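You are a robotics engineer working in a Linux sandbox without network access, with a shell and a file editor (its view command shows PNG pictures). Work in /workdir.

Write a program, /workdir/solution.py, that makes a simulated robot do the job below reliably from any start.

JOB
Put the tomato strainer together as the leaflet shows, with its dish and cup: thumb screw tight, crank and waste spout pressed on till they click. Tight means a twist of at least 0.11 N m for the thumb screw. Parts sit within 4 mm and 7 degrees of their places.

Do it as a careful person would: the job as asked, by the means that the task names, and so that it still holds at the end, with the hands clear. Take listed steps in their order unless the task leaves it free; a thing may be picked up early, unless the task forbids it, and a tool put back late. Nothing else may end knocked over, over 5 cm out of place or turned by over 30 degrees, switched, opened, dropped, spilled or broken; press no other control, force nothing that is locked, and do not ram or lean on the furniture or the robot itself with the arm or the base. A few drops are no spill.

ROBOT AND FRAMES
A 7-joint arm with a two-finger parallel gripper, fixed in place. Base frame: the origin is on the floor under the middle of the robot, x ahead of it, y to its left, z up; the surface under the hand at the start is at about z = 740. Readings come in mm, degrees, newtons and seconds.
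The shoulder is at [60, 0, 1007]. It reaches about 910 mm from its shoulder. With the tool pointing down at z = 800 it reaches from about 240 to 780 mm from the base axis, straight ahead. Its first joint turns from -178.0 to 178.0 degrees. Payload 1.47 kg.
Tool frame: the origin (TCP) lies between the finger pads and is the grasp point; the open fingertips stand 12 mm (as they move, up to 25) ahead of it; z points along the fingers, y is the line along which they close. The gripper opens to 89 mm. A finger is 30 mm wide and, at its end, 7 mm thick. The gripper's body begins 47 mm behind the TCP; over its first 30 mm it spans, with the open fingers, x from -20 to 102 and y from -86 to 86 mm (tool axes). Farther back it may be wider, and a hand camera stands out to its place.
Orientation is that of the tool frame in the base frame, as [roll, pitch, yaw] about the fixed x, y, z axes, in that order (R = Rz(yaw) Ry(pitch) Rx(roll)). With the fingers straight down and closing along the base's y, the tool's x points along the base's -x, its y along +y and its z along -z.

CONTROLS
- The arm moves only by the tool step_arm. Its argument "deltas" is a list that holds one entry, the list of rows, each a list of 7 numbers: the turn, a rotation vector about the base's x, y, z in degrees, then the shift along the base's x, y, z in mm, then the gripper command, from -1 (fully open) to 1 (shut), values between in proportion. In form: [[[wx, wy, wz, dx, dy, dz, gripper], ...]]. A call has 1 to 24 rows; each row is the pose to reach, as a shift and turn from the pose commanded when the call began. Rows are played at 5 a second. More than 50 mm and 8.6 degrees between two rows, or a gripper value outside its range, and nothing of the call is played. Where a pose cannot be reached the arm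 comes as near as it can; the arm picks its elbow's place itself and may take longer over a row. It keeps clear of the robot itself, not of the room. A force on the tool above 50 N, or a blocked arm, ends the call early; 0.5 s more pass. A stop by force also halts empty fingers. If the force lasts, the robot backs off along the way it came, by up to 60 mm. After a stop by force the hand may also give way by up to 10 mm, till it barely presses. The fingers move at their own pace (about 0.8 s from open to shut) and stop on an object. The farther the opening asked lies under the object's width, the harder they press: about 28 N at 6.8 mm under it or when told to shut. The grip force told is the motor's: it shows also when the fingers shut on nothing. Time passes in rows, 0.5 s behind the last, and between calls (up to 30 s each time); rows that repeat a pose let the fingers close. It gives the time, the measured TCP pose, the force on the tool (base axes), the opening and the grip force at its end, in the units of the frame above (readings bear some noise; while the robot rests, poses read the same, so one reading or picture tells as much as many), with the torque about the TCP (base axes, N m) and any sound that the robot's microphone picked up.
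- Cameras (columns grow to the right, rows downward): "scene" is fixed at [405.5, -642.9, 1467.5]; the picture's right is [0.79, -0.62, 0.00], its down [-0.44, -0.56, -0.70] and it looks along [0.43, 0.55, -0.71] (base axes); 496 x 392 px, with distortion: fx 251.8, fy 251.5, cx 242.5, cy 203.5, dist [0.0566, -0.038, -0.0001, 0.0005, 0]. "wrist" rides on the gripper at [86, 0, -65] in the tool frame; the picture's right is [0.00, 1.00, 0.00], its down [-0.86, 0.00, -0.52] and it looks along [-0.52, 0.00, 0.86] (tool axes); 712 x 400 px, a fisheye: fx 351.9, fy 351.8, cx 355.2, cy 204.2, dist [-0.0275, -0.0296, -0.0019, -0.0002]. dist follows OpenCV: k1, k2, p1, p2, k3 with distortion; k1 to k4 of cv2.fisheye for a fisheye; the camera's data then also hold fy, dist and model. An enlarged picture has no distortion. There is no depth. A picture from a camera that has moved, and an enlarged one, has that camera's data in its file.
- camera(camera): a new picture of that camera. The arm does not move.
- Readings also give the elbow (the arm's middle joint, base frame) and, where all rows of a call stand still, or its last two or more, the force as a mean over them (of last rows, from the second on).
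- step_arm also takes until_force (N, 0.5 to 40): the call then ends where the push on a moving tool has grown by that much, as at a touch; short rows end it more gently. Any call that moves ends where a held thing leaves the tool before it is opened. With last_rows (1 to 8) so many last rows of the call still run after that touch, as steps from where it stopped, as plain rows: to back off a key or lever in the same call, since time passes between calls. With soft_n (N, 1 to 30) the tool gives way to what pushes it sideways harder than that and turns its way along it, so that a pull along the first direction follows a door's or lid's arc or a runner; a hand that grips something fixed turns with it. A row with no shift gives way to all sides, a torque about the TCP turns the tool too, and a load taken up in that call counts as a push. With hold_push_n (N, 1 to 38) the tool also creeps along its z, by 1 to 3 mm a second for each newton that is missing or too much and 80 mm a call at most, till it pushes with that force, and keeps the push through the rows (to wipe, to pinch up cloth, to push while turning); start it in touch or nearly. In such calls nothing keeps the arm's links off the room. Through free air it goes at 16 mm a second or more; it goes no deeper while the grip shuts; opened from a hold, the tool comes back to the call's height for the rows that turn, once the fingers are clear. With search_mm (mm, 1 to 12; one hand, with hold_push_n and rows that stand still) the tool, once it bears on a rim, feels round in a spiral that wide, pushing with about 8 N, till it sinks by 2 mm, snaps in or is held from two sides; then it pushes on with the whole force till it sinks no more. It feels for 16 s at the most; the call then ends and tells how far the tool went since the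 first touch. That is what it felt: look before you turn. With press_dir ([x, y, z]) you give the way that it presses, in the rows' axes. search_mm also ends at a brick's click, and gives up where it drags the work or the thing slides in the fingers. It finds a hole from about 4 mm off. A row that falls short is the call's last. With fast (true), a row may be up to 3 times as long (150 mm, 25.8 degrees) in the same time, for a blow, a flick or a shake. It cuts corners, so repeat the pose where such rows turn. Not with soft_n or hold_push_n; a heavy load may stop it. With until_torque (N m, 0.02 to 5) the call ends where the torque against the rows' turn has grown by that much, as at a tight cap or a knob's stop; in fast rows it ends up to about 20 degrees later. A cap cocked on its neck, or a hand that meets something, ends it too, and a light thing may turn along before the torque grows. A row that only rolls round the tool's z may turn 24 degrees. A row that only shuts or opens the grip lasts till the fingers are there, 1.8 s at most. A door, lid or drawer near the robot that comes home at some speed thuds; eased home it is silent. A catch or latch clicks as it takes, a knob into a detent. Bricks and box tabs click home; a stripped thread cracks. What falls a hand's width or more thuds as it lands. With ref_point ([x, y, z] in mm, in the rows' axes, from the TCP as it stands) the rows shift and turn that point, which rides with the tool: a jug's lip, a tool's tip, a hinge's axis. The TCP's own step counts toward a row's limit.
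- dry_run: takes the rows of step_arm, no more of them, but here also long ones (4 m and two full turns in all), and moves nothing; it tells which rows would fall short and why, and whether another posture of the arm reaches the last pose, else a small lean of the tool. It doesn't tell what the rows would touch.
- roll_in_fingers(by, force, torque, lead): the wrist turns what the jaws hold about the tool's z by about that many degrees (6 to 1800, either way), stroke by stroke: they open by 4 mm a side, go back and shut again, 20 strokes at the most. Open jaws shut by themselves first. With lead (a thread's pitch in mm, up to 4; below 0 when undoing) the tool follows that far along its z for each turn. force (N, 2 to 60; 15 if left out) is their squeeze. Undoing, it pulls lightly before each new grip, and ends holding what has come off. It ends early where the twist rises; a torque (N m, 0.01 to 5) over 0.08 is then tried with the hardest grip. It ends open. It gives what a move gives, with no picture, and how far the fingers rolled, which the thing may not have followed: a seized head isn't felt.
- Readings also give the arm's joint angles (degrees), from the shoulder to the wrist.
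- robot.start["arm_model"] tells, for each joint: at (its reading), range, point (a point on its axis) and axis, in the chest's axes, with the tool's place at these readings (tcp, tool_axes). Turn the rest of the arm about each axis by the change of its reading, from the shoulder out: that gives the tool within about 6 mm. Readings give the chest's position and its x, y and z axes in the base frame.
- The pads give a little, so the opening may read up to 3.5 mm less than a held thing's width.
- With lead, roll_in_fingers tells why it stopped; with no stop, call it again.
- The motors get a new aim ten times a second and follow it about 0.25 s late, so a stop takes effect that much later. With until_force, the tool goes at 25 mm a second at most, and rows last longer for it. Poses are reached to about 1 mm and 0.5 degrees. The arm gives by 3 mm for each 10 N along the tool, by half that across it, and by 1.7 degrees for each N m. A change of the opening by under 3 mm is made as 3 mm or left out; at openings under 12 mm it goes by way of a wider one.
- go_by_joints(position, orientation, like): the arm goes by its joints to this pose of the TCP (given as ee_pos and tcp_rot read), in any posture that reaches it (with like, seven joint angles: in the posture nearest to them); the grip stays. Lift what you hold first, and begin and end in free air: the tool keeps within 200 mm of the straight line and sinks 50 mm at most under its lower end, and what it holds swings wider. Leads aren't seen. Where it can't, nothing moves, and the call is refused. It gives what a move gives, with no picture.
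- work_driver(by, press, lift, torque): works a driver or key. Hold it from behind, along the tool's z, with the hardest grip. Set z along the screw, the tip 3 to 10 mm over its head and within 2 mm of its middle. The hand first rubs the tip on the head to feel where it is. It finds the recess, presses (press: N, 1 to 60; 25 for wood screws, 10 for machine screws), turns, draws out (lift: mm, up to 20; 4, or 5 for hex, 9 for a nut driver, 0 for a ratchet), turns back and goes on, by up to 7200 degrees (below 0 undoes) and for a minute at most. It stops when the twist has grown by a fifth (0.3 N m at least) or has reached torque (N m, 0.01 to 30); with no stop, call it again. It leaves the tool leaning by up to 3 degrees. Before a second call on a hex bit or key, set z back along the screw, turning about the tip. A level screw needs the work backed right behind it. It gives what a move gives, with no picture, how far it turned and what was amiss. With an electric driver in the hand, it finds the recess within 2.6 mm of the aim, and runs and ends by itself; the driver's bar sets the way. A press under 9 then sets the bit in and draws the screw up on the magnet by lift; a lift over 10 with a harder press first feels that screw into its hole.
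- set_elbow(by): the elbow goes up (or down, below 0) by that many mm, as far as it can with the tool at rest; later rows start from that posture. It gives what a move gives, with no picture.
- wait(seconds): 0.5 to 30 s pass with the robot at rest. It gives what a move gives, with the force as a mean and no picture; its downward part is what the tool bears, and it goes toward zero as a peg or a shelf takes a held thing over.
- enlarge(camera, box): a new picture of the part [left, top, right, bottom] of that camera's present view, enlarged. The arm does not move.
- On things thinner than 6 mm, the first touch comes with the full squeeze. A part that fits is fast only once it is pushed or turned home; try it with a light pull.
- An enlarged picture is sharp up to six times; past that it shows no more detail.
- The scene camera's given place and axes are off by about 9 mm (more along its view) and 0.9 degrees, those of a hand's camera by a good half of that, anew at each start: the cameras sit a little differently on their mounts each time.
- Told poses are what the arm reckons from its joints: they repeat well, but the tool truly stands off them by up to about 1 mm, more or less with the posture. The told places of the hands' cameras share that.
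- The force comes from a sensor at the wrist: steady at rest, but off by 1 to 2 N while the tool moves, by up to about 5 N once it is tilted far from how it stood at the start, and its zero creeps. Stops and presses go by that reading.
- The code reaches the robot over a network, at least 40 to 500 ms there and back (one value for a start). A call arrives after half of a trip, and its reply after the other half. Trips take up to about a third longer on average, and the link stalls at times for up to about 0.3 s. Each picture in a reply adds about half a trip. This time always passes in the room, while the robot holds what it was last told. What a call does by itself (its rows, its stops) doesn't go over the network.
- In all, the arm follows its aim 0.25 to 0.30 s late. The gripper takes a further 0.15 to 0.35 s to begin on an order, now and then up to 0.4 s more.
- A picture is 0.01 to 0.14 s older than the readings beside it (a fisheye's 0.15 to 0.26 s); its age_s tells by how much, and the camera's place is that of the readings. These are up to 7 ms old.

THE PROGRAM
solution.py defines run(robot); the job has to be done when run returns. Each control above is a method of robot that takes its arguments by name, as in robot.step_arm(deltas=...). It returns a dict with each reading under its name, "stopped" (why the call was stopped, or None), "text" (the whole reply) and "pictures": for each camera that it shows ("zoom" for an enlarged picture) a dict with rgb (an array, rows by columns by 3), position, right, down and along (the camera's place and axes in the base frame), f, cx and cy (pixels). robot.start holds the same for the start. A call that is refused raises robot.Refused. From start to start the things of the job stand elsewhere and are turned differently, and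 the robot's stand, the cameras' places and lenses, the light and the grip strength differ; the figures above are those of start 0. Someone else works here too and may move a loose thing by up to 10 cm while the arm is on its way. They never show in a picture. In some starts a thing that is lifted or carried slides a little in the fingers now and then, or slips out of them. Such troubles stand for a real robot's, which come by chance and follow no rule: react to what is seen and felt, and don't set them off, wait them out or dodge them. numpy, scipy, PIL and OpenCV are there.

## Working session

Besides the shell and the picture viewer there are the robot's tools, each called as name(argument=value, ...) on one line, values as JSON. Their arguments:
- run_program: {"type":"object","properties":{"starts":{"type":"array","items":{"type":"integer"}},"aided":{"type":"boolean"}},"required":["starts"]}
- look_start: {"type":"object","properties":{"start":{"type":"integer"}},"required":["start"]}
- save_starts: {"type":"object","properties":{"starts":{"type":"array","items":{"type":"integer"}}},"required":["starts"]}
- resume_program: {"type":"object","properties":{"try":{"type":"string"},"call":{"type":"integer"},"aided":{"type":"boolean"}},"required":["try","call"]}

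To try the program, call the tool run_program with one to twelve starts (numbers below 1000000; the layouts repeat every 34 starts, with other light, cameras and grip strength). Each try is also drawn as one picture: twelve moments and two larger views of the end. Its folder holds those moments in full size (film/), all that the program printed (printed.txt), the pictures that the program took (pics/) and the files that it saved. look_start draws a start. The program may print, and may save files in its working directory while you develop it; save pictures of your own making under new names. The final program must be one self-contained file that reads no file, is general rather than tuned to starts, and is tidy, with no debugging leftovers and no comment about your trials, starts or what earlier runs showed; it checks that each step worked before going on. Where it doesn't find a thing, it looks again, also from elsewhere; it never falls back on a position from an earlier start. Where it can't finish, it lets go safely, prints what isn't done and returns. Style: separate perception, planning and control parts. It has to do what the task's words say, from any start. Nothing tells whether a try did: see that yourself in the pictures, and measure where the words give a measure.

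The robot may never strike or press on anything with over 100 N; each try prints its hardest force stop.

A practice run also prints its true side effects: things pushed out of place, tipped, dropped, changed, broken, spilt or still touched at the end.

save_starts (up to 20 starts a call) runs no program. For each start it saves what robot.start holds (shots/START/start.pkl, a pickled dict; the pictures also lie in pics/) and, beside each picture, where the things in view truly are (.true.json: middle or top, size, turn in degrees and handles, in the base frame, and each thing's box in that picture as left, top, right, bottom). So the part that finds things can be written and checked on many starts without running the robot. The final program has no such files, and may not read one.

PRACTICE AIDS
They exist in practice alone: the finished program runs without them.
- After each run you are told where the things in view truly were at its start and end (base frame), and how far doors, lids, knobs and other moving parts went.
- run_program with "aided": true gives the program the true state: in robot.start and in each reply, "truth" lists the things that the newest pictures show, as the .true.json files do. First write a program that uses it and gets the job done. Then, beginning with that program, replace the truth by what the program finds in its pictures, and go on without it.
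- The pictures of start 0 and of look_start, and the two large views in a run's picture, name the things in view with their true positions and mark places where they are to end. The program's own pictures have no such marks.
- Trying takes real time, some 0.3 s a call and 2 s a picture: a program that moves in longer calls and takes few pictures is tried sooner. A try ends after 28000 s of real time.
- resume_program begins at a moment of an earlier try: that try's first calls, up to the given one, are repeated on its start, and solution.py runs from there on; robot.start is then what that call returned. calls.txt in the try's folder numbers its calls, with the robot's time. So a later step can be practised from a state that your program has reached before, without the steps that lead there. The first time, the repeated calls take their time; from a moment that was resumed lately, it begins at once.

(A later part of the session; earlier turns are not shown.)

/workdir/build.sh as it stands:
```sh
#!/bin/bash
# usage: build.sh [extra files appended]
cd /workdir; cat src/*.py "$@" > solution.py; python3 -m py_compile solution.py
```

```bash
cd /workdir && cat src/35_plan.py; cat tmp/sim.py | head -70
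```

```text
# =============================================================================
# Planning: where to look from, how to take a part and how to put it down
# =============================================================================

HOVER = 60.0


def cheapest(candidates, surcharge, least=0.0):
    """The best (cost, item) among (cost, item) pairs, given a surcharge that is slow to reckon and seldom under least."""
    best = np.inf, None
    for cost, item in sorted(candidates, key=itemgetter(0)):
        if cost + least >= best[0]:
            break
        best = min(best, (cost + surcharge(item), item), key=itemgetter(0))
    return best


def spun(T, direction, count):
    """T turned about its own z in equal steps, from where that direction of it points most nearly down."""
    down = -T[2, :3]
    first = heading(down) - heading(direction) if count > 2 and min(norm(down[:2]), norm(direction[:2])) > 0.2 else 0
    return [T @ pose(axes=rot(Z * (first + step * 360 / count))) for step in range(count)]


def bother(tool, near=None):
    """A first guess at how unhandy a tool pose is; with near, also how far it is from that pose."""
    lean, facing = lean_and_facing(tool)
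    cost = 0.15 * norm(lean) + 0.06 * abs(wrapped(facing - heading(tool[:3, 3]))) + (np.inf if norm(lean) > 95 else 0)
    if near is not None:
        cost += 0.6 * turn_between(tool, near) + 0.2 * norm((tool - near)[:2, 3])
    return cost


def comes_from_above(tool):
    return tool[2, 2] < -0.3 and abs(tool[2, 1]) < 0.6


def over_table(tool, opening):
    """How much more room than it needs the hand has over the table."""
    return apply(tool, hand_skin(round(opening)))[:, 2].min() - TABLE - 0.8


def ways_to_lay(name, grip, opening):
    """Costs and poses in which the hand, at that pose in a part's frame, can leave the part on or just over the table."""
    ways = []
    for rank, tilt in enumerate(TILTS[name]):
        spins = spun(resting(name, tilt), grip[:3, 2], 16 if SHAPES[name].round and tilt % 180 else 1)
        for T in spins[:2] + spins[15:]:
            lift = max(0.2 - over_table(T @ grip, opening), 0)
            if comes_from_above(T @ grip) and lift < 10:
                ways.append((110 * rank + 0.3 * angle_between((T @ grip)[:3, 2], -Z) + 12 * lift, shifted(T, Z * lift)))
    T = on_table(name, pose(axes=tool_axes(0)) @ inverse(grip))
    return ways or [(400, shifted(T, Z * max(0.2 - over_table(T @ grip, opening), 0)))]


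def above(out):
    """From where a part is lined up with its seat to where it arrives: a level way in is begun from above."""
    return Z * 45 * (1 - abs(out[2]))


class Planner:
    """Chooses tool poses that the arm reaches at ease and that keep the hand clear."""
    REGRIP = 150.0

    def __init__(self, room):
        self.room = room
        self.seat_costs = {}
        self.failed_grasps = []
        self.layings = Counter()
        self.kept_free = []  # points that the hand has to get at, from the robot's side

    def trouble(self, tools, opening, ignore=(), least=1.0, bend=38.0):
        """What it costs to be at all these tool poses; infinite if one is out of reach or not clear.

        least: the gap that the hand has to keep; bend: how far the elbow has to stay bent.
        """
        strain, gap = 0.0, np.inf
        for tool in tools:
            joints = best_posture(tool) if over_table(tool, opening) > 0 else None
            if joints is None or joints[3] < bend:
                return np.inf
            strain = max(strain, awkwardness(joints)[0] + 60 * is_cramped(joints))
            gap = min(gap, self.room.clearance(tool, opening, joints, ('table', *ignore), loaded=False))
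            if gap < least:
                return np.inf
        return 0.6 * strain + 2 * max(7 - gap, 0)

    def vantage(self, mount, target, distance, facing=None, lean=31.0):
        """A tool pose whose camera looks at the target from about that far, facing and lean; or None."""
        facing = heading(target) if facing is None else facing
        wanted = tool_axes(facing, lean)
        others = [tool_axes(facing + turn, tip, towards)
                  for turn in (0, 25, -25, 50, -50, 90, -90, 135, -135)
                  for tip in (0, 15, 30, 45, 60, 75) for towards in (None, heading(target))]
        candidates = []
        for R, more in product([wanted] + others, (0, 50, 110)):
            ray = R @ mount[:3, :3] @ rot(X * 8)[:, 2]
            tool = pose(target - (distance + more) * ray - R @ mount[:3, 3], R)
            candidates.append((0.5 * turn_between(R, wanted) + 0.25 * more, tool))
        return cheapest(candidates, lambda tool: 0.3 * self.trouble([tool], FULL_OPENING, least=Room.MARGIN + 5))[1]

    def seating(self, name, held, home, opening, near=None, **limits):
        """The cost and the tool pose that put a part, held so, at its home."""
        seat, grip = SEATS[name], inverse(held)
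        out = self.room.places['stand'][:3, :3] @ seat.out
        tools = [T @ grip for T in spun(home, grip[:3, 2], 2 if name == 'dish' else 24)
                 if name != 'crank' or T[2, 0] < 0.6]  # a crank that points steeply up would stay up
        shifts = (0 * Z, Z * HOVER, out * seat.lead / 2, out * seat.lead + above(out))
        return cheapest([(bother(tool, near), tool) for tool in tools], lambda tool: self.trouble(
            [shifted(tool, shift) for shift in shifts], opening, (name,), **limits))

    def onward(self, name, grip, home):
        """What it costs to seat a part with this grip, with some room for a part that sits a little askew."""
        if grip not in self.seat_costs:
            self.seat_costs[grip] = (np.inf if grip.makeshift else
                                     self.seating(name, inverse(grip.tool), home, grip.release, least=2, bend=44)[0])
        return self.seat_costs[grip]

    def straightening(self, home):
        """The tool pose with the open fingers on either side of the hanging crank's handle; or None."""
        out = heading(home[:3, 2])
        tools = [pose(apply(home, (68, 0, 58)), rot(bearing(out) * -roll) @ tool_axes(out + turn, tip, out))
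                 @ pose(Z * (6 - fingertip(24)))
                 for turn, tip, roll in product((0, 180), (-30, -15, 0, 15), (0, 10, 20))]
        return cheapest([(bother(tool), tool) for tool in tools],
                        lambda tool: self.trouble([tool, shifted(tool, Z * 45), shifted(tool, Z * 90)], 60, ('crank',), 5))[1]

    def pressing(self, point, out):
        """The tool pose with the shut fingers hanging before a point that faces out; or None."""
        tools = [pose(point + out * 27, tool_axes(heading(out) + turn, tip, heading(point))) @ pose(Z * (7 - fingertip(0)))
                 for turn, tip in product((0, 90, -90), (0, 20))]
        return cheapest([(bother(tool), tool) for tool in tools], lambda tool: self.trouble(
            [tool, shifted(tool, Z * HOVER), shifted(tool, -out * 27)], 0, ('crank', 'auger'), 4))[1]

    def grasp(self, name, place, home, near=None, regrip=True):
        """The cost and the (grip, tool pose) to take a part for its home, or else to lay it out anew."""
        is_cradled = self.room.is_over('rest', apply(place, SHAPES[name].centre), 5)
        ignore = ('rest',) if is_cradled else ()

        def surcharge(item):
            grip, tool = item
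            if self.seat_costs.get(grip) == np.inf and not regrip:
                return np.inf
            cost = self.trouble([grip.drawn_back(tool, far) for far in (0, HOVER, 15, 35)], grip.opening, ignore, bend=36)
            cost += 40 * sum(is_near(tool, failed, 15, 18) for failed in self.failed_grasps)
            if cost == np.inf or self.onward(name, grip, home) < np.inf:
                return cost + self.seat_costs.get(grip, 0)
            ways = ways_to_lay(name, grip.tool, grip.opening) if regrip else []
            return cost + self.REGRIP * (1 + self.layings[name]) + min((way[0] for way in ways), default=np.inf)

        candidates = [(grip, T @ grip.tool) for grip in GRIPS[name]
                      for T in spun(place, grip.approach, {'dish': 2, 'crank': 1}.get(name, 24))]
        with self.room.supposing(name, place):
            return cheapest([(grip.cost + bother(tool, near) + 90 * abs(tool[2, 1]), (grip, tool))
                             for grip, tool in candidates
                             if comes_from_above(tool) and not (is_cradled and abs(tool[2, 1]) > 0.3)], surcharge)

    def hindrance(self, name, home, loose):
        """The nearest of some loose parts without which a part could be gripped; or None."""
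        room = self.room
        for far, other in sorted((norm(room.centre(other) - room.centre(name)), other) for other in loose):
            with room.supposing(other, None):
                if far < 300 and self.grasp(name, room.places[name], home)[1]:
                    return other
        return None

    def room_at(self, name, points, enough):
        """How much room a part at these points leaves to other things, to the work and to the table's edge."""
        room = self.room
        lanes = [np.linalg.norm((points - point * share)[:, :2], axis=1).min() - 110
                 for point in self.kept_free for share in (0.7, 0.85, 1)]
        return min(room.gap(points, ('table', name), enough), room.from_work_space(points) + 10,
                   min(room.from_table_edge(point) for point in points) - 50, *lanes)

    def free_spots(self, name, radius, near):
        """Costs and points of the table with room for a part's radius and for the hand; a few, well apart."""
        spots, picked = [], []
        for x, y in product(range(0, 900, 25), range(-800, 900, 25)):
            spot, far, wanted = np.array([x, y, TABLE + 8]), np.hypot(x, y), radius + 60
            if 380 < far < 830 and self.room.from_table_edge(spot) > 0:
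                free = self.room_at(name, np.array([spot, spot + Z * 60]), wanted)
                if free > radius + 18:
                    spots.append((0.04 * abs(far - 560) + 0.15 * max(far - 720, 0) + 0.1 * norm(spot - near)
                                  + 0.7 * (wanted - free), spot))
        for cost, spot in sorted(spots, key=itemgetter(0)):
            if len(picked) < 8 and all(norm(spot - other) > 90 for _, other in picked):
                picked.append((cost, spot))
        return picked

    def laying(self, name, held, near, home, opening):
        """The tool pose that lays a part, held so, on the table where it is handy; or None."""
        grip, shape, candidates = inverse(held), SHAPES[name], []
        self.layings[name] += 1
        ways = ways_to_lay(name, grip, opening)
        radius = np.linalg.norm((shape.points - shape.centre) @ min(ways, key=itemgetter(0))[1][:2, :3].T, axis=1).max()
        for (unhandy, way), (cost, spot), yaw in product(ways, self.free_spots(name, min(radius, 60), near), range(0, 360, 30)):
            centre = apply(way, shape.centre)
            T = shifted(turned(way, Z * yaw, centre), (spot - centre) * (1, 1, 0))
            candidates.append((cost + unhandy + 3 * bother(T @ grip), T))
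        easiest = min(2 * self.REGRIP, *(other.cost + self.onward(name, other, home) for other in GRIPS[name]))

        def surcharge(T):
            if self.room_at(name, apply(T, part_skin(name)), 15) < 15:
                return np.inf
            cost = self.trouble([shifted(T @ grip, Z * lift) for lift in (0, HOVER)], opening, (name,))
            return cost if cost == np.inf else cost + min(self.grasp(name, T, home, regrip=False)[0], 2 * self.REGRIP)

        T = cheapest(candidates, surcharge, least=easiest + 40)[1]
        return None if T is None else T @ grip


# kinematic dry run of the whole job: python3 sim.py mode seeds...   (mode: plain | moved | dropped)
from dev import *
import builtins
MOUNT0=pose((86.3,0,-64.6),axes_from((-.5166,0,.8562),Y))
START=pickle.load(open('/workdir/shots/0/start.pkl','rb'))
def layouts():
    L={}
    for f in sorted(f for f in glob.glob('/workdir/runs/*/d*_survey.pkl') if f[14:17]>='022')[::-1]:
        s=int(f.split('_start')[1].split('/')[0])%34; c=f'/workdir/tmp/lay2_{s}.pkl'
        if not os.path.exists(c):
            vs,P,_=pickle.load(open(f,'rb')); st=sorted(glob.glob(os.path.dirname(f)+'/s*_dish.state'))
            if not st: continue
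            d=pickle.load(open(st[0],'rb')); pickle.dump((d['places'],d['table']),open(c,'wb'))
        L[s]=pickle.load(open(c,'rb'))
    return L
class FakeRobot:
    start=START
    class Refused(Exception): pass
def desc(T):
    l,f=lean_and_facing(T); return f'{T[:3,3].round()} lean {norm(l):.0f}>{heading(T[:3,2]):.0f} face {f:.0f}'
class SimArm(Arm):
    def __init__(s,robot):
        s.robot=robot; s.opening=FULL_OPENING; s.heard=''; s.q=np.array(START['joint angles'],float); s.T=tool_pose(s.q); s.g=FULL_OPENING; s.width=None; s.notes=[]; s.lines=0
    tool=property(lambda s:s.T); joints=property(lambda s:s.q); gap=property(lambda s:s.g); force=property(lambda s:np.zeros(3))
    is_holding=property(lambda s:s.g>s.opening+1)
    def rest(s,seconds=0): pass
    def follow(s,poses,**o):
        for T in poses:
            q=followed(s.q,T)
            if q is None: s.notes.append('unreachable '+desc(T)); return 'unreachable'
            s.T,s.q=T,q
        s.g=max(s.opening,s.width or 0)
    def swing(s,T,q): s.T,s.q=T,q
    def roll(s,*a): return 'twist'
import dev; dev.Arm=SimArm
WAY=Router.way
def patch(job,log):
    f,sc,room,arm=job.fitter,job.scout,job.room,job.arm
    sc.inspect=lambda n:None; sc.inspect_load=lambda enough=0:0.9; sc.stand_from_here=lambda near:room.places['stand']
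    sc.picture_of=lambda *a:None; sc.eyes.wide=lambda:None; sc.eyes.mount=MOUNT0
    def measure(n,v):
        if n=='crank':
            room.places[n]=f.home(n)@pose(axes=rot(Z*4))
        return True
    f.measure=measure
    seen=f.is_seated
    def is_seated(n):
        for lean in (65,20): measure(n,f.look_at_seat(n,lean))
        return f.is_home(n)
    f.is_seated=is_seated
    def push(n,tool,lead): f.clicked.add(n); return not arm.move(tool)
    f.push_home=push; f.droop=lambda:2.0
    la=f.lay_aside
    def lay(): log.append(f'lay {room.load[0]}'); la()
    f.lay_aside=lay
    g0=f.planner.grasp
    def grasp(n,place,home,near=None,regrip=True):
        r=g0(n,place,home,near,regrip)
        if regrip and r[1]: arm.width=r[1][0].width; job.last=r
        return r
    f.planner.grasp=grasp
    lg=f.let_go
    def let_go():
        n=room.load[0]; lg(); arm.width=None; low=apply(room.places[n],SHAPES[n].points)[:,2].min()
        if low<TABLE: room.places[n]=shifted(room.places[n],Z*(TABLE-low))
    f.let_go=let_go
    def search(n,last,likely): raise SystemExit(f'LOST {n}')
    sc.search=search
    job.stats={}
    def way(s,manner,strain):
```

```bash
cd /workdir && ./build.sh tmp/devlog.py && cd tmp && (OMP_NUM_THREADS=1 timeout 500 python3 sim.py plain 0 1 2 | tail -8)
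```

```text
seed 0 layout 0 done 10 35s route 12s {}
     lay screw
     lay plunger
seed 1 layout 1 done 10 25s route 10s {}
     lay plunger
seed 2 layout 2 done 10 23s route 11s {}
```

run_program(starts=[35,36,38,40,41,44,45,51,52,39], aided=true)

```text
start 35: the program ran to its end; ended at 911 s after 354 calls; force stops 0; side effects: none; picture: runs/041_start35/film.png
truly, at the start (base frame, mm): pulp dish middle [576.0, -297.0, 761.0], turned 93.0 degrees; skins cup middle [706.0, -237.0, 766.0], turned 78.0 degrees; strainer auger middle [468.0, 41.0, 787.0], turned -91.0 degrees; strainer screen middle [464.0, -172.0, 786.0], turned -91.0 degrees; shaft bushing middle [470.0, 199.0, 786.0], turned -91.0 degrees; strainer hopper middle [847.0, 288.0, 784.0], turned -150.0 degrees; strainer plunger middle [650.0, 327.0, 804.0], turned -28.0 degrees; thumb screw middle [530.0, 590.0, 752.0], turned 23.0 degrees; strainer crank middle [487.0, 284.0, 751.0], turned -175.0 degrees; waste spout middle [462.0, -297.0, 786.0], turned -117.0 degrees; drying rest middle [466.0, -55.0, 763.0], turned -91.0 degrees
truly, at the end (base frame, mm): pulp dish middle [670.0, 45.0, 775.0], turned 90.0 degrees; skins cup middle [671.0, -43.0, 780.0], turned 42.0 degrees; strainer screen middle [670.0, 63.0, 844.0], turned 168.0 degrees; shaft bushing middle [670.0, 211.0, 844.0], turned 110.0 degrees; strainer hopper middle [670.0, 169.0, 923.0], turned -161.0 degrees; strainer plunger middle [671.0, 170.0, 941.0], turned -34.0 degrees; thumb screw middle [670.0, 107.0, 888.0], turned -86.0 degrees; strainer crank middle [670.0, 258.0, 810.0], turned 3.0 degrees; waste spout middle [670.0, -5.0, 844.0], turned 148.0 degrees; drying rest middle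 [466.0, -55.0, 763.0], turned -91.0 degrees
The strainer is put together.

start 36: the program ran to its end; ended at 717 s after 326 calls; force stops 0; side effects: none; picture: runs/041_start36/film.png
truly, at the start (base frame, mm): pulp dish middle [599.0, -318.0, 761.0], turned 87.0 degrees; skins cup middle [457.0, -328.0, 766.0], turned -38.0 degrees; strainer auger middle [475.0, 138.0, 787.0], turned -92.0 degrees; strainer screen middle [466.0, -75.0, 786.0], turned -92.0 degrees; shaft bushing middle [481.0, 296.0, 786.0], turned -92.0 degrees; strainer hopper middle [739.0, 200.0, 784.0], turned 38.0 degrees; strainer plunger middle [754.0, 434.0, 804.0], turned -58.0 degrees; thumb screw middle [687.0, 327.0, 752.0], turned -67.0 degrees; strainer crank middle [555.0, 432.0, 751.0], turned 179.0 degrees; waste spout middle [461.0, -200.0, 786.0], turned -119.0 degrees; drying rest middle [471.0, 42.0, 763.0], turned -92.0 degrees
truly, at the end (base frame, mm): pulp dish middle [620.0, 96.0, 775.0], turned 90.0 degrees; skins cup middle [620.0, 9.0, 780.0], turned 55.0 degrees; strainer screen middle [620.0, 113.0, 844.0], turned 14.0 degrees; shaft bushing middle [620.0, 261.0, 844.0], turned 134.0 degrees; strainer hopper middle [620.0, 220.0, 923.0], turned 63.0 degrees; strainer plunger middle [621.0, 220.0, 941.0], turned -82.0 degrees; thumb screw middle [620.0, 157.0, 888.0], turned -58.0 degrees; strainer crank middle [621.0, 308.0, 810.0], turned 178.0 degrees; waste spout middle [620.0, 45.0, 844.0], turned 14.0 degrees; drying rest middle [470.0, 42.0, 763.0], turned -92.0 degrees
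The strainer is put together.

start 38: the program ran to its end; ended at 1013 s after 414 calls; force stops 0; side effects: none; picture: runs/041_start38/film.png
truly, at the start (base frame, mm): pulp dish middle [590.0, -169.0, 761.0], turned 41.0 degrees; skins cup middle [770.0, 188.0, 766.0], turned -144.0 degrees; strainer auger middle [453.0, 62.0, 787.0], turned -89.0 degrees; strainer screen middle [458.0, -152.0, 786.0], turned -89.0 degrees; shaft bushing middle [450.0, 220.0, 786.0], turned -89.0 degrees; strainer hopper middle [752.0, 476.0, 784.0], turned -121.0 degrees; strainer plunger middle [451.0, 639.0, 804.0], turned -140.0 degrees; thumb screw middle [583.0, 385.0, 752.0], turned 13.0 degrees; strainer crank middle [463.0, 337.0, 751.0], turned 166.0 degrees; waste spout middle [461.0, -277.0, 786.0], turned -115.0 degrees
truly, at the end (base frame, mm): pulp dish middle [619.0, 97.0, 775.0], turned 89.0 degrees; skins cup middle [620.0, 8.0, 780.0], turned 129.0 degrees; strainer screen middle [620.0, 113.0, 844.0], turned 10.0 degrees; shaft bushing middle [620.0, 261.0, 844.0], turned 0.0 degrees; strainer hopper middle [620.0, 220.0, 923.0], turned -144.0 degrees; strainer plunger middle [620.0, 221.0, 941.0], turned 167.0 degrees; thumb screw middle [620.0, 157.0, 888.0], turned -73.0 degrees; strainer crank middle [621.0, 308.0, 810.0], turned 171.0 degrees; waste spout middle [620.0, 45.0, 844.0], turned 21.0 degrees; drying rest middle [456.0, -34.0, 763.0], turned -89.0 degrees
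Trouble with the screen: the screen slipped out of the finge
Trouble with the crank: the crank slipped out of the fingers
Trouble with the crank: the crank is not where it was.
The strainer is put together.

start 40: the program ran to its end; ended at 790 s after 344 calls; force stops 0; side effects: none; picture: runs/041_start40/film.png
truly, at the start (base frame, mm): pulp dish middle [575.0, -250.0, 761.0], turned -116.0 degrees; skins cup middle [597.0, -386.0, 766.0], turned 85.0 degrees; strainer auger middle [425.0, 5.0, 787.0], turned -87.0 degrees; strainer screen middle [435.0, -208.0, 786.0], turned -87.0 degrees; shaft bushing middle [418.0, 163.0, 786.0], turned -87.0 degrees; strainer hopper middle [720.0, 319.0, 784.0], turned 116.0 degrees; strainer plunger middle [459.0, 578.0, 804.0], turned 50.0 degrees; thumb screw middle [531.0, 188.0, 752.0], turned 20.0 degrees; strainer crank middle [561.0, 295.0, 751.0], turned 173.0 degrees; waste spout middle [441.0, -333.0, 786.0], turned -114.0 degrees; drying rest middle [430.0, -91.0, 763.0], turned -87.0 degrees
truly, at the end (base frame, mm): pulp dish middle [620.0, -4.0, 775.0], turned -90.0 degrees; skins cup middle [620.0, -91.0, 780.0], turned 39.0 degrees; strainer screen middle [620.0, 13.0, 844.0], turned 46.0 degrees; shaft bushing middle [620.0, 161.0, 844.0], turned 1.0 degrees; strainer hopper middle [620.0, 119.0, 923.0], turned 68.0 degrees; strainer plunger middle [620.0, 120.0, 941.0], turned 17.0 degrees; thumb screw middle [620.0, 57.0, 888.0], turned -71.0 degrees; strainer crank middle [621.0, 208.0, 810.0], turned 178.0 degrees; waste spout middle [620.0, -55.0, 844.0], turned 167.0 degrees; drying rest middle [431.0, -91.0, 763.0], turned -87.0 degrees
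The strainer is put together.

start 41: the program ran to its end; ended at 912 s after 373 calls; force stops 0; side effects: none; picture: runs/041_start41/film.png
truly, at the start (base frame, mm): pulp dish middle [647.0, -261.0, 761.0], turned -136.0 degrees; skins cup middle [527.0, -444.0, 766.0], turned 66.0 degrees; strainer auger middle [480.0, -1.0, 787.0], turned -89.0 degrees; strainer screen middle [483.0, -214.0, 786.0], turned -89.0 degrees; shaft bushing middle [478.0, 157.0, 786.0], turned -90.0 degrees; strainer hopper middle [764.0, 126.0, 784.0], turned 18.0 degrees; strainer plunger middle [666.0, 270.0, 804.0], turned -69.0 degrees; thumb screw middle [646.0, 412.0, 752.0], turned -148.0 degrees; strainer crank middle [489.0, 292.0, 751.0], turned 161.0 degrees; waste spout middle [484.0, -339.0, 786.0], turned -116.0 degrees; drying rest middle [481.0, -97.0, 763.0], turned -89.0 degrees
truly, at the end (base frame, mm): pulp dish middle [670.0, -4.0, 775.0], turned -90.0 degrees; skins cup middle [671.0, -92.0, 780.0], turned 50.0 degrees; strainer screen middle [670.0, 13.0, 844.0], turned 170.0 degrees; shaft bushing middle [670.0, 161.0, 844.0], turned 58.0 degrees; strainer hopper middle [671.0, 120.0, 923.0], turned -9.0 degrees; strainer plunger middle [670.0, 120.0, 941.0], turned -96.0 degrees; thumb screw middle [670.0, 57.0, 888.0], turned 159.0 degrees; strainer crank middle [671.0, 208.0, 810.0], turned 179.0 degrees; waste spout middle [670.0, -55.0, 844.0], turned 138.0 degrees; drying rest middle [481.0, -97.0, 763.0], turned -89.0 degrees
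The strainer is put together.

start 44: the program ran to its end; ended at 721 s after 322 calls; force stops 0; side effects: none; picture: runs/041_start44/film.png
truly, at the start (base frame, mm): pulp dish middle [485.0, -432.0, 761.0], turned 163.0 degrees; skins cup middle [507.0, -213.0, 766.0], turned 166.0 degrees; strainer auger middle [360.0, 25.0, 787.0], turned -88.0 degrees; strainer screen middle [367.0, -188.0, 786.0], turned -88.0 degrees; shaft bushing middle [354.0, 183.0, 786.0], turned -88.0 degrees; strainer hopper middle [694.0, 387.0, 784.0], turned -4.0 degrees; strainer plunger middle [569.0, 303.0, 804.0], turned 5.0 degrees; thumb screw middle [498.0, 562.0, 752.0], turned 89.0 degrees; strainer crank middle [393.0, 298.0, 751.0], turned -159.0 degrees; waste spout middle [371.0, -313.0, 786.0], turned -115.0 degrees; drying rest middle [363.0, -71.0, 763.0], turned -88.0 degrees
truly, at the end (base frame, mm): pulp dish middle [571.0, -4.0, 775.0], turned 90.0 degrees; skins cup middle [570.0, -92.0, 780.0], turned 117.0 degrees; strainer screen middle [570.0, 13.0, 844.0], turned 10.0 degrees; strainer hopper middle [570.0, 120.0, 923.0], turned 60.0 degrees; strainer plunger middle [571.0, 121.0, 941.0], turned -52.0 degrees; thumb screw middle [570.0, 57.0, 888.0], turned -71.0 degrees; strainer crank middle [568.0, 208.0, 810.0], turned 1.0 degrees; waste spout middle [570.0, -55.0, 844.0], turned 33.0 degrees; drying rest middle [363.0, -71.0, 763.0], turned -88.0 degrees
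The strainer is put together.

start 45: the program ran to its end; ended at 892 s after 348 calls; force stops 0; side effects: none; picture: runs/041_start45/film.png
truly, at the start (base frame, mm): pulp dish middle [639.0, -362.0, 761.0], turned 97.0 degrees; skins cup middle [565.0, -114.0, 766.0], turned 10.0 degrees; strainer auger middle [476.0, -25.0, 787.0], turned -93.0 degrees; strainer screen middle [467.0, -239.0, 786.0], turned -93.0 degrees; shaft bushing middle [484.0, 132.0, 786.0], turned -93.0 degrees; strainer hopper middle [805.0, 356.0, 784.0], turned -56.0 degrees; strainer plunger middle [559.0, 488.0, 804.0], turned -126.0 degrees; thumb screw middle [842.0, 141.0, 752.0], turned 80.0 degrees; strainer crank middle [522.0, 237.0, 751.0], turned -174.0 degrees; waste spout middle [461.0, -364.0, 786.0], turned -119.0 degrees; drying rest middle [472.0, -121.0, 763.0], turned -93.0 degrees
truly, at the end (base frame, mm): pulp dish middle [671.0, -4.0, 775.0], turned 90.0 degrees; skins cup middle [670.0, -93.0, 780.0], turned -34.0 degrees; strainer screen middle [670.0, 13.0, 844.0], turned 20.0 degrees; shaft bushing middle [670.0, 161.0, 844.0], turned 104.0 degrees; strainer hopper middle [670.0, 119.0, 923.0], turned -75.0 degrees; strainer plunger middle [670.0, 119.0, 941.0], turned -159.0 degrees; thumb screw middle [670.0, 57.0, 888.0], turned -100.0 degrees; strainer crank middle [670.0, 208.0, 810.0], turned 2.0 degrees; waste spout middle [670.0, -55.0, 844.0], turned 18.0 degrees; drying rest middle [473.0, -121.0, 763.0], turned -93.0 degrees
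The strainer is put together.

start 51: the program ran to its end; ended at 846 s after 382 calls; force stops 0; side effects: none; picture: runs/041_start51/film.png
truly, at the start (base frame, mm): pulp dish middle [621.0, -132.0, 761.0], turned -9.0 degrees; skins cup middle [683.0, -322.0, 766.0], turned -80.0 degrees; strainer auger middle [493.0, 42.0, 787.0], turned -87.0 degrees; strainer screen middle [506.0, -171.0, 786.0], turned -86.0 degrees; shaft bushing middle [483.0, 200.0, 786.0], turned -87.0 degrees; strainer hopper middle [814.0, 411.0, 784.0], turned 72.0 degrees; strainer plunger middle [464.0, 423.0, 804.0], turned -141.0 degrees; thumb screw middle [644.0, 339.0, 752.0], turned 149.0 degrees; strainer crank middle [512.0, 313.0, 751.0], turned 172.0 degrees; waste spout middle [514.0, -296.0, 786.0], turned -113.0 degrees; drying rest middle [499.0, -54.0, 763.0], turned -86.0 degrees
truly, at the end (base frame, mm): pulp dish middle [671.0, 96.0, 775.0], turned -90.0 degrees; skins cup middle [670.0, 8.0, 780.0], turned -114.0 degrees; strainer screen middle [670.0, 113.0, 844.0], turned 12.0 degrees; shaft bushing middle [670.0, 261.0, 844.0], turned 3.0 degrees; strainer hopper middle [670.0, 220.0, 923.0], turned 81.0 degrees; strainer plunger middle [670.0, 219.0, 941.0], turned -166.0 degrees; thumb screw middle [670.0, 157.0, 888.0], turned -65.0 degrees; strainer crank middle [670.0, 308.0, 810.0], turned -1.0 degrees; waste spout middle [670.0, 45.0, 844.0], turned 56.0 degrees; drying rest middle [499.0, -54.0, 763.0], turned -86.0 degrees
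Trouble with the screw: there is no way to grip the screw.
The strainer is put together.

start 52: the program ran to its end; ended at 883 s after 368 calls; force stops 0; side effects: none; picture: runs/041_start52/film.png
truly, at the start (base frame, mm): pulp dish middle [556.0, -249.0, 761.0], turned 171.0 degrees; skins cup middle [568.0, -47.0, 766.0], turned 118.0 degrees; strainer auger middle [405.0, 88.0, 787.0], turned -98.0 degrees; strainer screen middle [377.0, -123.0, 786.0], turned -97.0 degrees; shaft bushing middle [425.0, 245.0, 786.0], turned -98.0 degrees; strainer hopper middle [637.0, 643.0, 784.0], turned 142.0 degrees; strainer plunger middle [740.0, 406.0, 804.0], turned -105.0 degrees; thumb screw middle [516.0, 366.0, 752.0], turned 0.0 degrees; strainer crank middle [509.0, 454.0, 751.0], turned -156.0 degrees; waste spout middle [361.0, -247.0, 786.0], turned -124.0 degrees; drying rest middle [392.0, -7.0, 763.0], turned -97.0 degrees
truly, at the end (base frame, mm): pulp dish middle [571.0, 146.0, 775.0], turned 90.0 degrees; skins cup middle [570.0, 57.0, 780.0], turned -152.0 degrees; strainer screen middle [570.0, 163.0, 844.0], turned 168.0 degrees; shaft bushing middle [570.0, 311.0, 844.0], turned 1.0 degrees; strainer hopper middle [570.0, 270.0, 923.0], turned 115.0 degrees; strainer plunger middle [570.0, 271.0, 941.0], turned -104.0 degrees; thumb screw middle [570.0, 207.0, 888.0], turned -58.0 degrees; strainer crank middle [571.0, 358.0, 810.0], turned 180.0 degrees; waste spout middle [570.0, 95.0, 844.0], turned 94.0 degrees; drying rest middle [392.0, -7.0, 763.0], turned -97.0 degrees
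Trouble with the crank: the crank slipped out of the fingers
The strainer is put together.

start 39: the program ran to its end; ended at 951 s after 431 calls; force stops 0; side effects: none; picture: runs/041_start39/film.png
truly, at the start (base frame, mm): pulp dish middle [709.0, -252.0, 761.0], turned -30.0 degrees; skins cup middle [624.0, -59.0, 766.0], turned 152.0 degrees; strainer auger middle [477.0, 160.0, 787.0], turned -91.0 degrees; strainer screen middle [473.0, -54.0, 786.0], turned -91.0 degrees; shaft bushing middle [480.0, 318.0, 786.0], turned -91.0 degrees; strainer hopper middle [761.0, 419.0, 784.0], turned 100.0 degrees; strainer plunger middle [516.0, 456.0, 804.0], turned 168.0 degrees; thumb screw middle [628.0, 539.0, 752.0], turned 173.0 degrees; strainer crank middle [424.0, 422.0, 751.0], turned 161.0 degrees; waste spout middle [470.0, -179.0, 786.0], turned -118.0 degrees; drying rest middle [475.0, 64.0, 763.0], turned -91.0 degrees
truly, at the end (base frame, mm): pulp dish middle [621.0, 145.0, 775.0], turned -90.0 degrees; skins cup middle [621.0, 58.0, 780.0], turned -161.0 degrees; strainer screen middle [620.0, 163.0, 843.0], turned 170.0 degrees; shaft bushing middle [620.0, 311.0, 844.0], turned 0.0 degrees; strainer hopper middle [619.0, 270.0, 923.0], turned 96.0 degrees; strainer plunger middle [620.0, 270.0, 941.0], turned 152.0 degrees; thumb screw middle [620.0, 207.0, 888.0], turned -79.0 degrees; strainer crank middle [621.0, 358.0, 810.0], turned -180.0 degrees; waste spout middle [620.0, 94.0, 841.0], turned 139.0 degrees; drying rest middle [475.0, 64.0, 763.0], turned -91.0 degrees
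Trouble with the bushing: the bushing slipped out of the fin
Not done: spout.
```

```bash
cd /workdir; grep -E "screen|STEP|spout|levelled|crank|tighten|PRINT" runs/041_start39/log.txt | grep -v carry | cut -c1-185 | sed -n 7,100p; echo; grep -n -A14 "STEP fit screw" runs/041_start51/log.txt | cut -c1-170
```

```text
[98 177s] PRINT The auger is in its place.
[98 177s] STEP fit screen cpu 26
[98 177s]   grasp screen cost 23 #0 [472. -60. 800.] lean 0>-136 face -91
[103 185s]    lying screen q=0.84 moved [ 0.7 -0.7 -0.2] 0deg err [-0.2  0.1  0.1] (true [473.0, -54.0, 786.0] -91.0/90)
[103 185s]   grasp screen cost 22 #0 [473. -61. 800.] lean 0>-91 face -91
[107 194s]   took screen gap 38.1 27.7
[109 195s]    held screen q=0.85 gap 38.1 change [-0.5 -0.   0.4  0.   0.5  0. ] err [-0.6  0.2 -0.2] (true [473.0, -54.0, 831.0] -88.0/90)
[115 203s]    held screen q=0.89 gap 35.7 change [-10.1   0.1  -0.4   0.    3.8   0. ] err [ 0.1  0.2 -0.4] (true [620.0, 55.0, 846.0] -142.0/87)
[118 212s]    held screen q=0.87 gap 35.7 change [ 0.   0.  -0.1 -0.  -0.1 -0. ] err [-0.1  0.3 -0.1] (true [620.0, 47.0, 845.0] 178.0/90)
[121 224s]   push screen True short by 0.0 [620. 148. 858.] lean 4>90 face -90 F [ 0.2 -8.9 -0.2] gap 35.7 j [  4.  27.  11. 100.  -1.  53. 105.]
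[125 230s]    seated screen q=0.81 offsets [1.  0.2 2.2] in stand [ 51.    0.1 105.1] err [-0.  -0.3  0.3] (true [620.0, 164.0, 843.0] 156.0/92)
[125 230s] PRINT The screen is in its place.
[125 230s] STEP fit screw cpu 34
[143 275s]   tighten False
[189 506s]   tighten True
[189 506s] PRINT The screw is in its place.
[189 506s] STEP clear_away hopper cpu 50
[207 544s] STEP fit bushing cpu 58
[218 562s] PRINT Trouble with the bushing: the bushing slipped out of the fingers.
[260 639s] PRINT The bushing is in its place.
[260 639s] STEP keep dish cpu 72
[262 641s] STEP keep cup cpu 72
[264 642s] STEP fit crank cpu 72
[264 642s]   grasp crank cost 17 #44 [421. 408. 769.] lean 0>73 face -17
[269 651s]    lying crank q=0.94 moved [-1.1  0.7  0.3] 2deg err [0.1 0.  0.4] (true [424.0, 422.0, 751.0] 161.0/90)
[269 651s]   grasp crank cost 17 #44 [420. 408. 769.] lean 0>36 face -19
[273 659s]   took crank gap 6.9 28.1
[275 660s]    held crank q=0.91 gap 6.9 change [-0.   0.1  0.4 -0.  -0.1 -0.2] err [0.1 0.3 0.2] (true [424.0, 422.0, 780.0] 161.0/90)
[282 670s]    held crank q=0.90 gap 6.9 change [ 0.   0.  -0.1 -0.1  0.1  0. ] err [ 0.6 -0.5  0.5] (true [653.0, 386.0, 853.0] -180.0/90)
[284 677s]   push crank True short by -0.9 [650. 344. 872.] lean 15>-0 face -0 F [ 1.3  6.7 -0.8] gap 6.9 j [37. 38. -7. 84. -5. 46. 36.]
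[289 693s]    seated crank q=0.94 offsets [0.1 1.1 0.3] in stand [-53.1   0.1 103.7] err [ 0.1 -0.2 -0.1] (true [628.0, 359.0, 811.0] 180.0/90)
[289 693s] STEP hang_crank crank cpu 74
[289 693s]   hang crank 12.9
[300 715s]    seated crank q=0.86 offsets [-0.7  1.3  0.9] in stand [-52.3  -0.1 103.4] err [ 0.2 -0.7  0.1] (true [620.0, 359.0, 810.0] 172.0/90)
[300 715s] PRINT The crank is in its place.
[300 715s] STEP fit spout cpu 75
[306 724s]    seated screen q=0.82 offsets [1.8 0.2 1.3] in stand [ 51.8  -0.3 104.8] err [-0.3 -0.2  0.1] (true [621.0, 163.0, 844.0] 174.0/91)
[306 724s]   grasp spout cost 14 #0 [ 471. -179.  802.] lean 0>-136 face -91
[311 732s]    lying spout q=0.99 moved [-0.7 -1.5  0.1] 0deg err [0.3 0.4 0.1] (true [470.0, -179.0, 786.0] -64.0/90)
[311 732s]   grasp spout cost 15 #0 [ 470. -181.  802.] lean 0>-91 face -91
[315 741s]   took spout gap 35.7 27.9
[317 742s]    held spout q=0.98 gap 35.7 change [ 0.4  0.2 -0.1  0.   0.   0.1] err [ 0.3 -0.5  0.4] (true [470.0, -178.0, 831.0] -129.0/90)
[323 750s]    held spout q=0.99 gap 35.7 change [-0.  0.  0.  0.  0.  0.] err [0.2 0.  0. ] (true [622.0, 74.0, 843.0] 94.0/91)
[324 756s]   push spout True short by 0.1 [622.  93. 859.] lean 1>91 face -89 F [-1.3 -5.5  1.8] gap 35.7 j [ -6.  27.  18. 101.  -8.  54. 104.]
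[328 761s]    seated spout q=0.99 offsets [0.3 2.3 1.5] in stand [149.3  -0.1 101.9] err [-0.1 -0.7  0.3] (true [620.0, 96.0, 841.0] 113.0/92)
[328 761s] STEP level_spout spout cpu 78
[343 790s]    seated spout q=1.00 offsets [1.5 2.3 1.4] in stand [150.5   0.1 101.7] err [0.1 0.1 0.1] (true [620.0, 94.0, 841.0] 135.0/92)
[343 790s]   levelled False [ 1.5  0.1 -3.9]
[359 821s]    seated spout q=1.00 offsets [1.4 2.7 1.4] in stand [150.4   0.1 101.2] err [ 0.   0.2 -0.4] (true [620.0, 94.0, 841.0] 137.0/92)
[359 821s]   levelled False [ 1.4  0.  -4.4]
[373 848s]    seated spout q=1.00 offsets [1.6 2.3 1.5] in stand [150.6  -0.1 102. ] err [-0.2  0.   0.4] (true [620.0, 94.0, 841.0] 139.0/92)
[373 848s]   levelled False [ 1.6 -0.2 -3.6]
[373 848s] STEP fit hopper cpu 81
[397 890s] PRINT The hopper is in its place.
[397 890s] STEP fit plunger cpu 88
[426 943s] PRINT The plunger is in its place.
[431 950s] PRINT Not done: spout.

58:[127 219s] STEP fit screw cpu 28
59-[127 219s]   grasp screw cost inf
60-[127 219s] PRINT Trouble with the screw: there is no way to grip the screw.
61-[127 219s]  search screw [ 848.3 -359.8  752.2] 0
62-[146 249s]    lying screw q=0.19 moved [-1.4 -0.4  0.2] 1deg err [ 214.2 -673.6    0.4] (true [644.0, 339.0, 752.0] 149.0/90)
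63-[146 249s]    lying screw q=0.31 moved [0.7 1.1 0. ] 1deg err [ 241.  -602.8    0.2] (true [644.0, 339.0, 752.0] 149.0/90)
64-[146 249s]    lying screw q=0.15 moved [ 1.2 -0.3 -0.2] 1deg err [ 239.2 -655.5    6.8] (true [644.0, 339.0, 752.0] 149.0/90)
65-[146 249s]    lying screw q=0.31 moved [0.3 1.1 0. ] 2deg err [ 243.5 -602.6   -1.7] (true [644.0, 339.0, 752.0] 149.0/90)
66-[146 249s]    lying screw q=0.19 moved [ 0.2  0.2 -0.2] 0deg err [ 214.6 -673.2   27.6] (true [644.0, 339.0, 752.0] 149.0/90)
67-[146 249s]    lying screw q=0.23 moved [ 0.1 -4.7  0.2] 0deg err [ 239.5 -621.5   13.8] (true [644.0, 339.0, 752.0] 149.0/90)
68-[146 249s]    lying screw q=0.28 moved [-1.9  0.3  0. ] 3deg err [ 228.5 -601.2   -6.7] (true [644.0, 339.0, 752.0] 149.0/90)
69-[146 249s]    lying screw q=0.22 moved [2.  5.6 0. ] 0deg err [ 247.5 -598.6   -2.3] (true [644.0, 339.0, 752.0] 149.0/90)
70-[146 249s]    lying screw q=0.21 moved [ 0.1 -0.2 -0. ] 2deg err [ 247.9 -600.9   -7.2] (true [644.0, 339.0, 752.0] 149.0/90)
71-[146 249s]    lying screw q=0.18 moved [1.3 2.9 0. ] 0deg err [ 247.9 -598.8   -4.9] (true [644.0, 339.0, 752.0] 149.0/90)
72-[146 249s]    anyhow screw q=0.53 z [-0.17, 0.97, 0.15] err [ 244.2 -601.     9.4] (true [644.0, 339.0, 752.0] 149.0/90)
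```

```bash
cd /workdir && sed -n '/STEP level_spout/,/STEP fit hopper/p' runs/041_start39/log.txt | cut -c1-185; for r in runs/041_start*/ runs/037_start*/ runs/040_start*/; do echo $r $(grep -h "seated spout" $r/log.txt | sed 's/.*in stand \(\[[^]]*\]\).*/\1/' | tr '\n' ' ') $(grep -h "levelled" $r/log.txt | sed 's/.*levelled//' | tr '\n' ' '); done; sed -n 325,375p runs/041_start39/calls.txt | cut -c1-120
```

```text
[328 761s] STEP level_spout spout cpu 78
[333 776s]    step_arm stopped in row 17: force  [] F [0.4 0.8 0.7] gap 0.0
[343 790s]    seated spout q=1.00 offsets [1.5 2.3 1.4] in stand [150.5   0.1 101.7] err [0.1 0.1 0.1] (true [620.0, 94.0, 841.0] 135.0/92)
[343 790s]   levelled False [ 1.5  0.1 -3.9]
[347 804s]    step_arm stopped in row 17: force  [] F [0.6 0.6 0.6] gap 0.0
[359 821s]    seated spout q=1.00 offsets [1.4 2.7 1.4] in stand [150.4   0.1 101.2] err [ 0.   0.2 -0.4] (true [620.0, 94.0, 841.0] 137.0/92)
[359 821s]   levelled False [ 1.4  0.  -4.4]
[363 832s]    step_arm stopped in row 18: force  [] F [0.3 0.9 0.5] gap 0.0
[373 848s]    seated spout q=1.00 offsets [1.6 2.3 1.5] in stand [150.6  -0.1 102. ] err [-0.2  0.   0.4] (true [620.0, 94.0, 841.0] 139.0/92)
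[373 848s]   levelled False [ 1.6 -0.2 -3.6]
[373 848s] STEP fit hopper cpu 81
runs/041_start35/ [148.9 0.9 102.3] [149.3 0.5 102.2] True [ 0.2 0.6 -2.8]
runs/041_start36/ [149. 0.4 102.5] [149.7 0.2 103.8] True [ 0.7 0.2 -1.1]
runs/041_start38/ [149.4 0.1 102.4] [150.2 0.1 103.8] True [ 1.1 0.2 -1.3]
runs/041_start39/ [149.3 -0.1 101.9] [150.5 0.1 101.7] [150.4 0.1 101.2] [150.6 -0.1 102. ] False [ 1.5 0.1 -3.9] False [ 1.4 0. -4.4] False [ 1.6 -0.2 -3.6]
runs/041_start40/ [149.1 0. 102.3] [149.9 0.3 104.1] True [ 0.9 0.4 -0.9]
runs/041_start41/ [149.2 0.1 102.6] [150.1 0.2 103.9] True [ 1.1 0.3 -1.1]
runs/041_start44/ [149.4 -0.9 102.7] [150.4 -0.6 104.1] True [ 1.4 -0.7 -0.8]
runs/041_start45/ [149. -0.3 102.5] [149.6 -0.2 104.1] True [ 0.6 -0. -1. ]
runs/041_start51/ [149. -1.1 102. ] [149.6 0.1 103.3] True [ 0.6 0.2 -1.7]
runs/041_start52/ [149.4 0.4 102.4] [149.8 0.3 103.9] True [ 0.8 0.3 -1. ]
runs/037_start0/ [148.7 0.5 102.5] [149.6 -0. 104. ] True [ 0.6 0.1 -1. ]
runs/037_start13/ [149. 0.1 102.6] [150. 0.2 104.4] True [ 1. 0.4 -0.6]
runs/037_start14/ [148.9 -0.5 102.6] [150. 0.2 104.1] True [ 1. 0.2 -0.8]
runs/037_start15/ [149.2 -0.3 102.2] [150.2 0.2 104.3] True [ 1.2 0.2 -0.8]
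runs/037_start16/ [149.1 0.2 102.3] [149.7 -0.3 103.8] True [ 0.7 -0.2 -1.3]
runs/037_start19/ [149.1 -0.6 102.2] [149.8 0. 103. ] True [ 0.8 -0. -2.1]
runs/037_start5/ [149. 0.9 102.5] [149.8 -0. 103.7] True [ 0.8 0.1 -1.2]
runs/037_start8/ [148.9 0.7 102.2] [149.5 0.5 103.8] True [ 0.5 0.7 -1.2]
runs/040_start12/ [148.9 0.2 102.2] [149.6 0.5 104. ] True [ 0.6 0.6 -0.9]
runs/040_start3/ [149.2 -0.5 102.3] [149.5 0.2 103.4] True [ 0.5 0.3 -1.6]
runs/040_start47/ [149.1 -0.4 101.6] [149.9 -0.3 101.9] [150.1 0.3 102.6] False [ 0.8 -0. -3.4] True [ 1.1 0.4 -2.6]
runs/040_start48/ [149.3 0.6 101.5] [150. -0.3 102.8] True [ 1. -0.2 -2.4]
runs/040_start50/ [149. -0.7 102.3] [149.5 0.2 104.5] True [ 0.5 0.1 -0.5]
runs/040_start9/ [148.7 0.6 102.5] [149.8 -0. 103.7] True [ 0.8 0. -1.2]
325 757.9 s step_arm
326 759.6 s step_arm
327 760.8 s wait
328 761.0 s enlarge
329 763.4 s step_arm
330 766.4 s go_by_joints
331 768.5 s go_by_joints
332 771.6 s step_arm
333 775.8 s step_arm
334 777.3 s step_arm
335 778.8 s step_arm
336 782.1 s go_by_joints
337 783.6 s step_arm
338 784.9 s wait
339 785.1 s enlarge
340 786.7 s step_arm
341 789.3 s go_by_joints
342 790.5 s wait
343 790.7 s enlarge
344 793.7 s go_by_joints
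345 796.3 s go_by_joints
346 799.5 s step_arm
347 803.6 s step_arm
348 805.1 s step_arm
349 806.6 s step_arm
350 808.9 s go_by_joints
351 811.6 s go_by_joints
352 813.0 s step_arm
353 814.2 s wait
354 814.4 s enlarge
355 815.9 s step_arm
356 817.6 s go_by_joints
357 819.5 s go_by_joints
358 820.7 s wait
359 820.9 s enlarge
360 823.4 s go_by_joints
361 824.9 s go_by_joints
362 828.0 s step_arm
363 832.3 s step_arm
364 834.6 s step_arm
365 836.1 s step_arm
366 839.6 s go_by_joints
367 840.9 s step_arm
368 842.1 s wait
369 842.3 s enlarge
370 844.1 s step_arm
371 846.3 s go_by_joints
372 847.5 s wait
373 847.7 s enlarge
374 850.8 s step_arm
375 853.1 s go_by_joints
```

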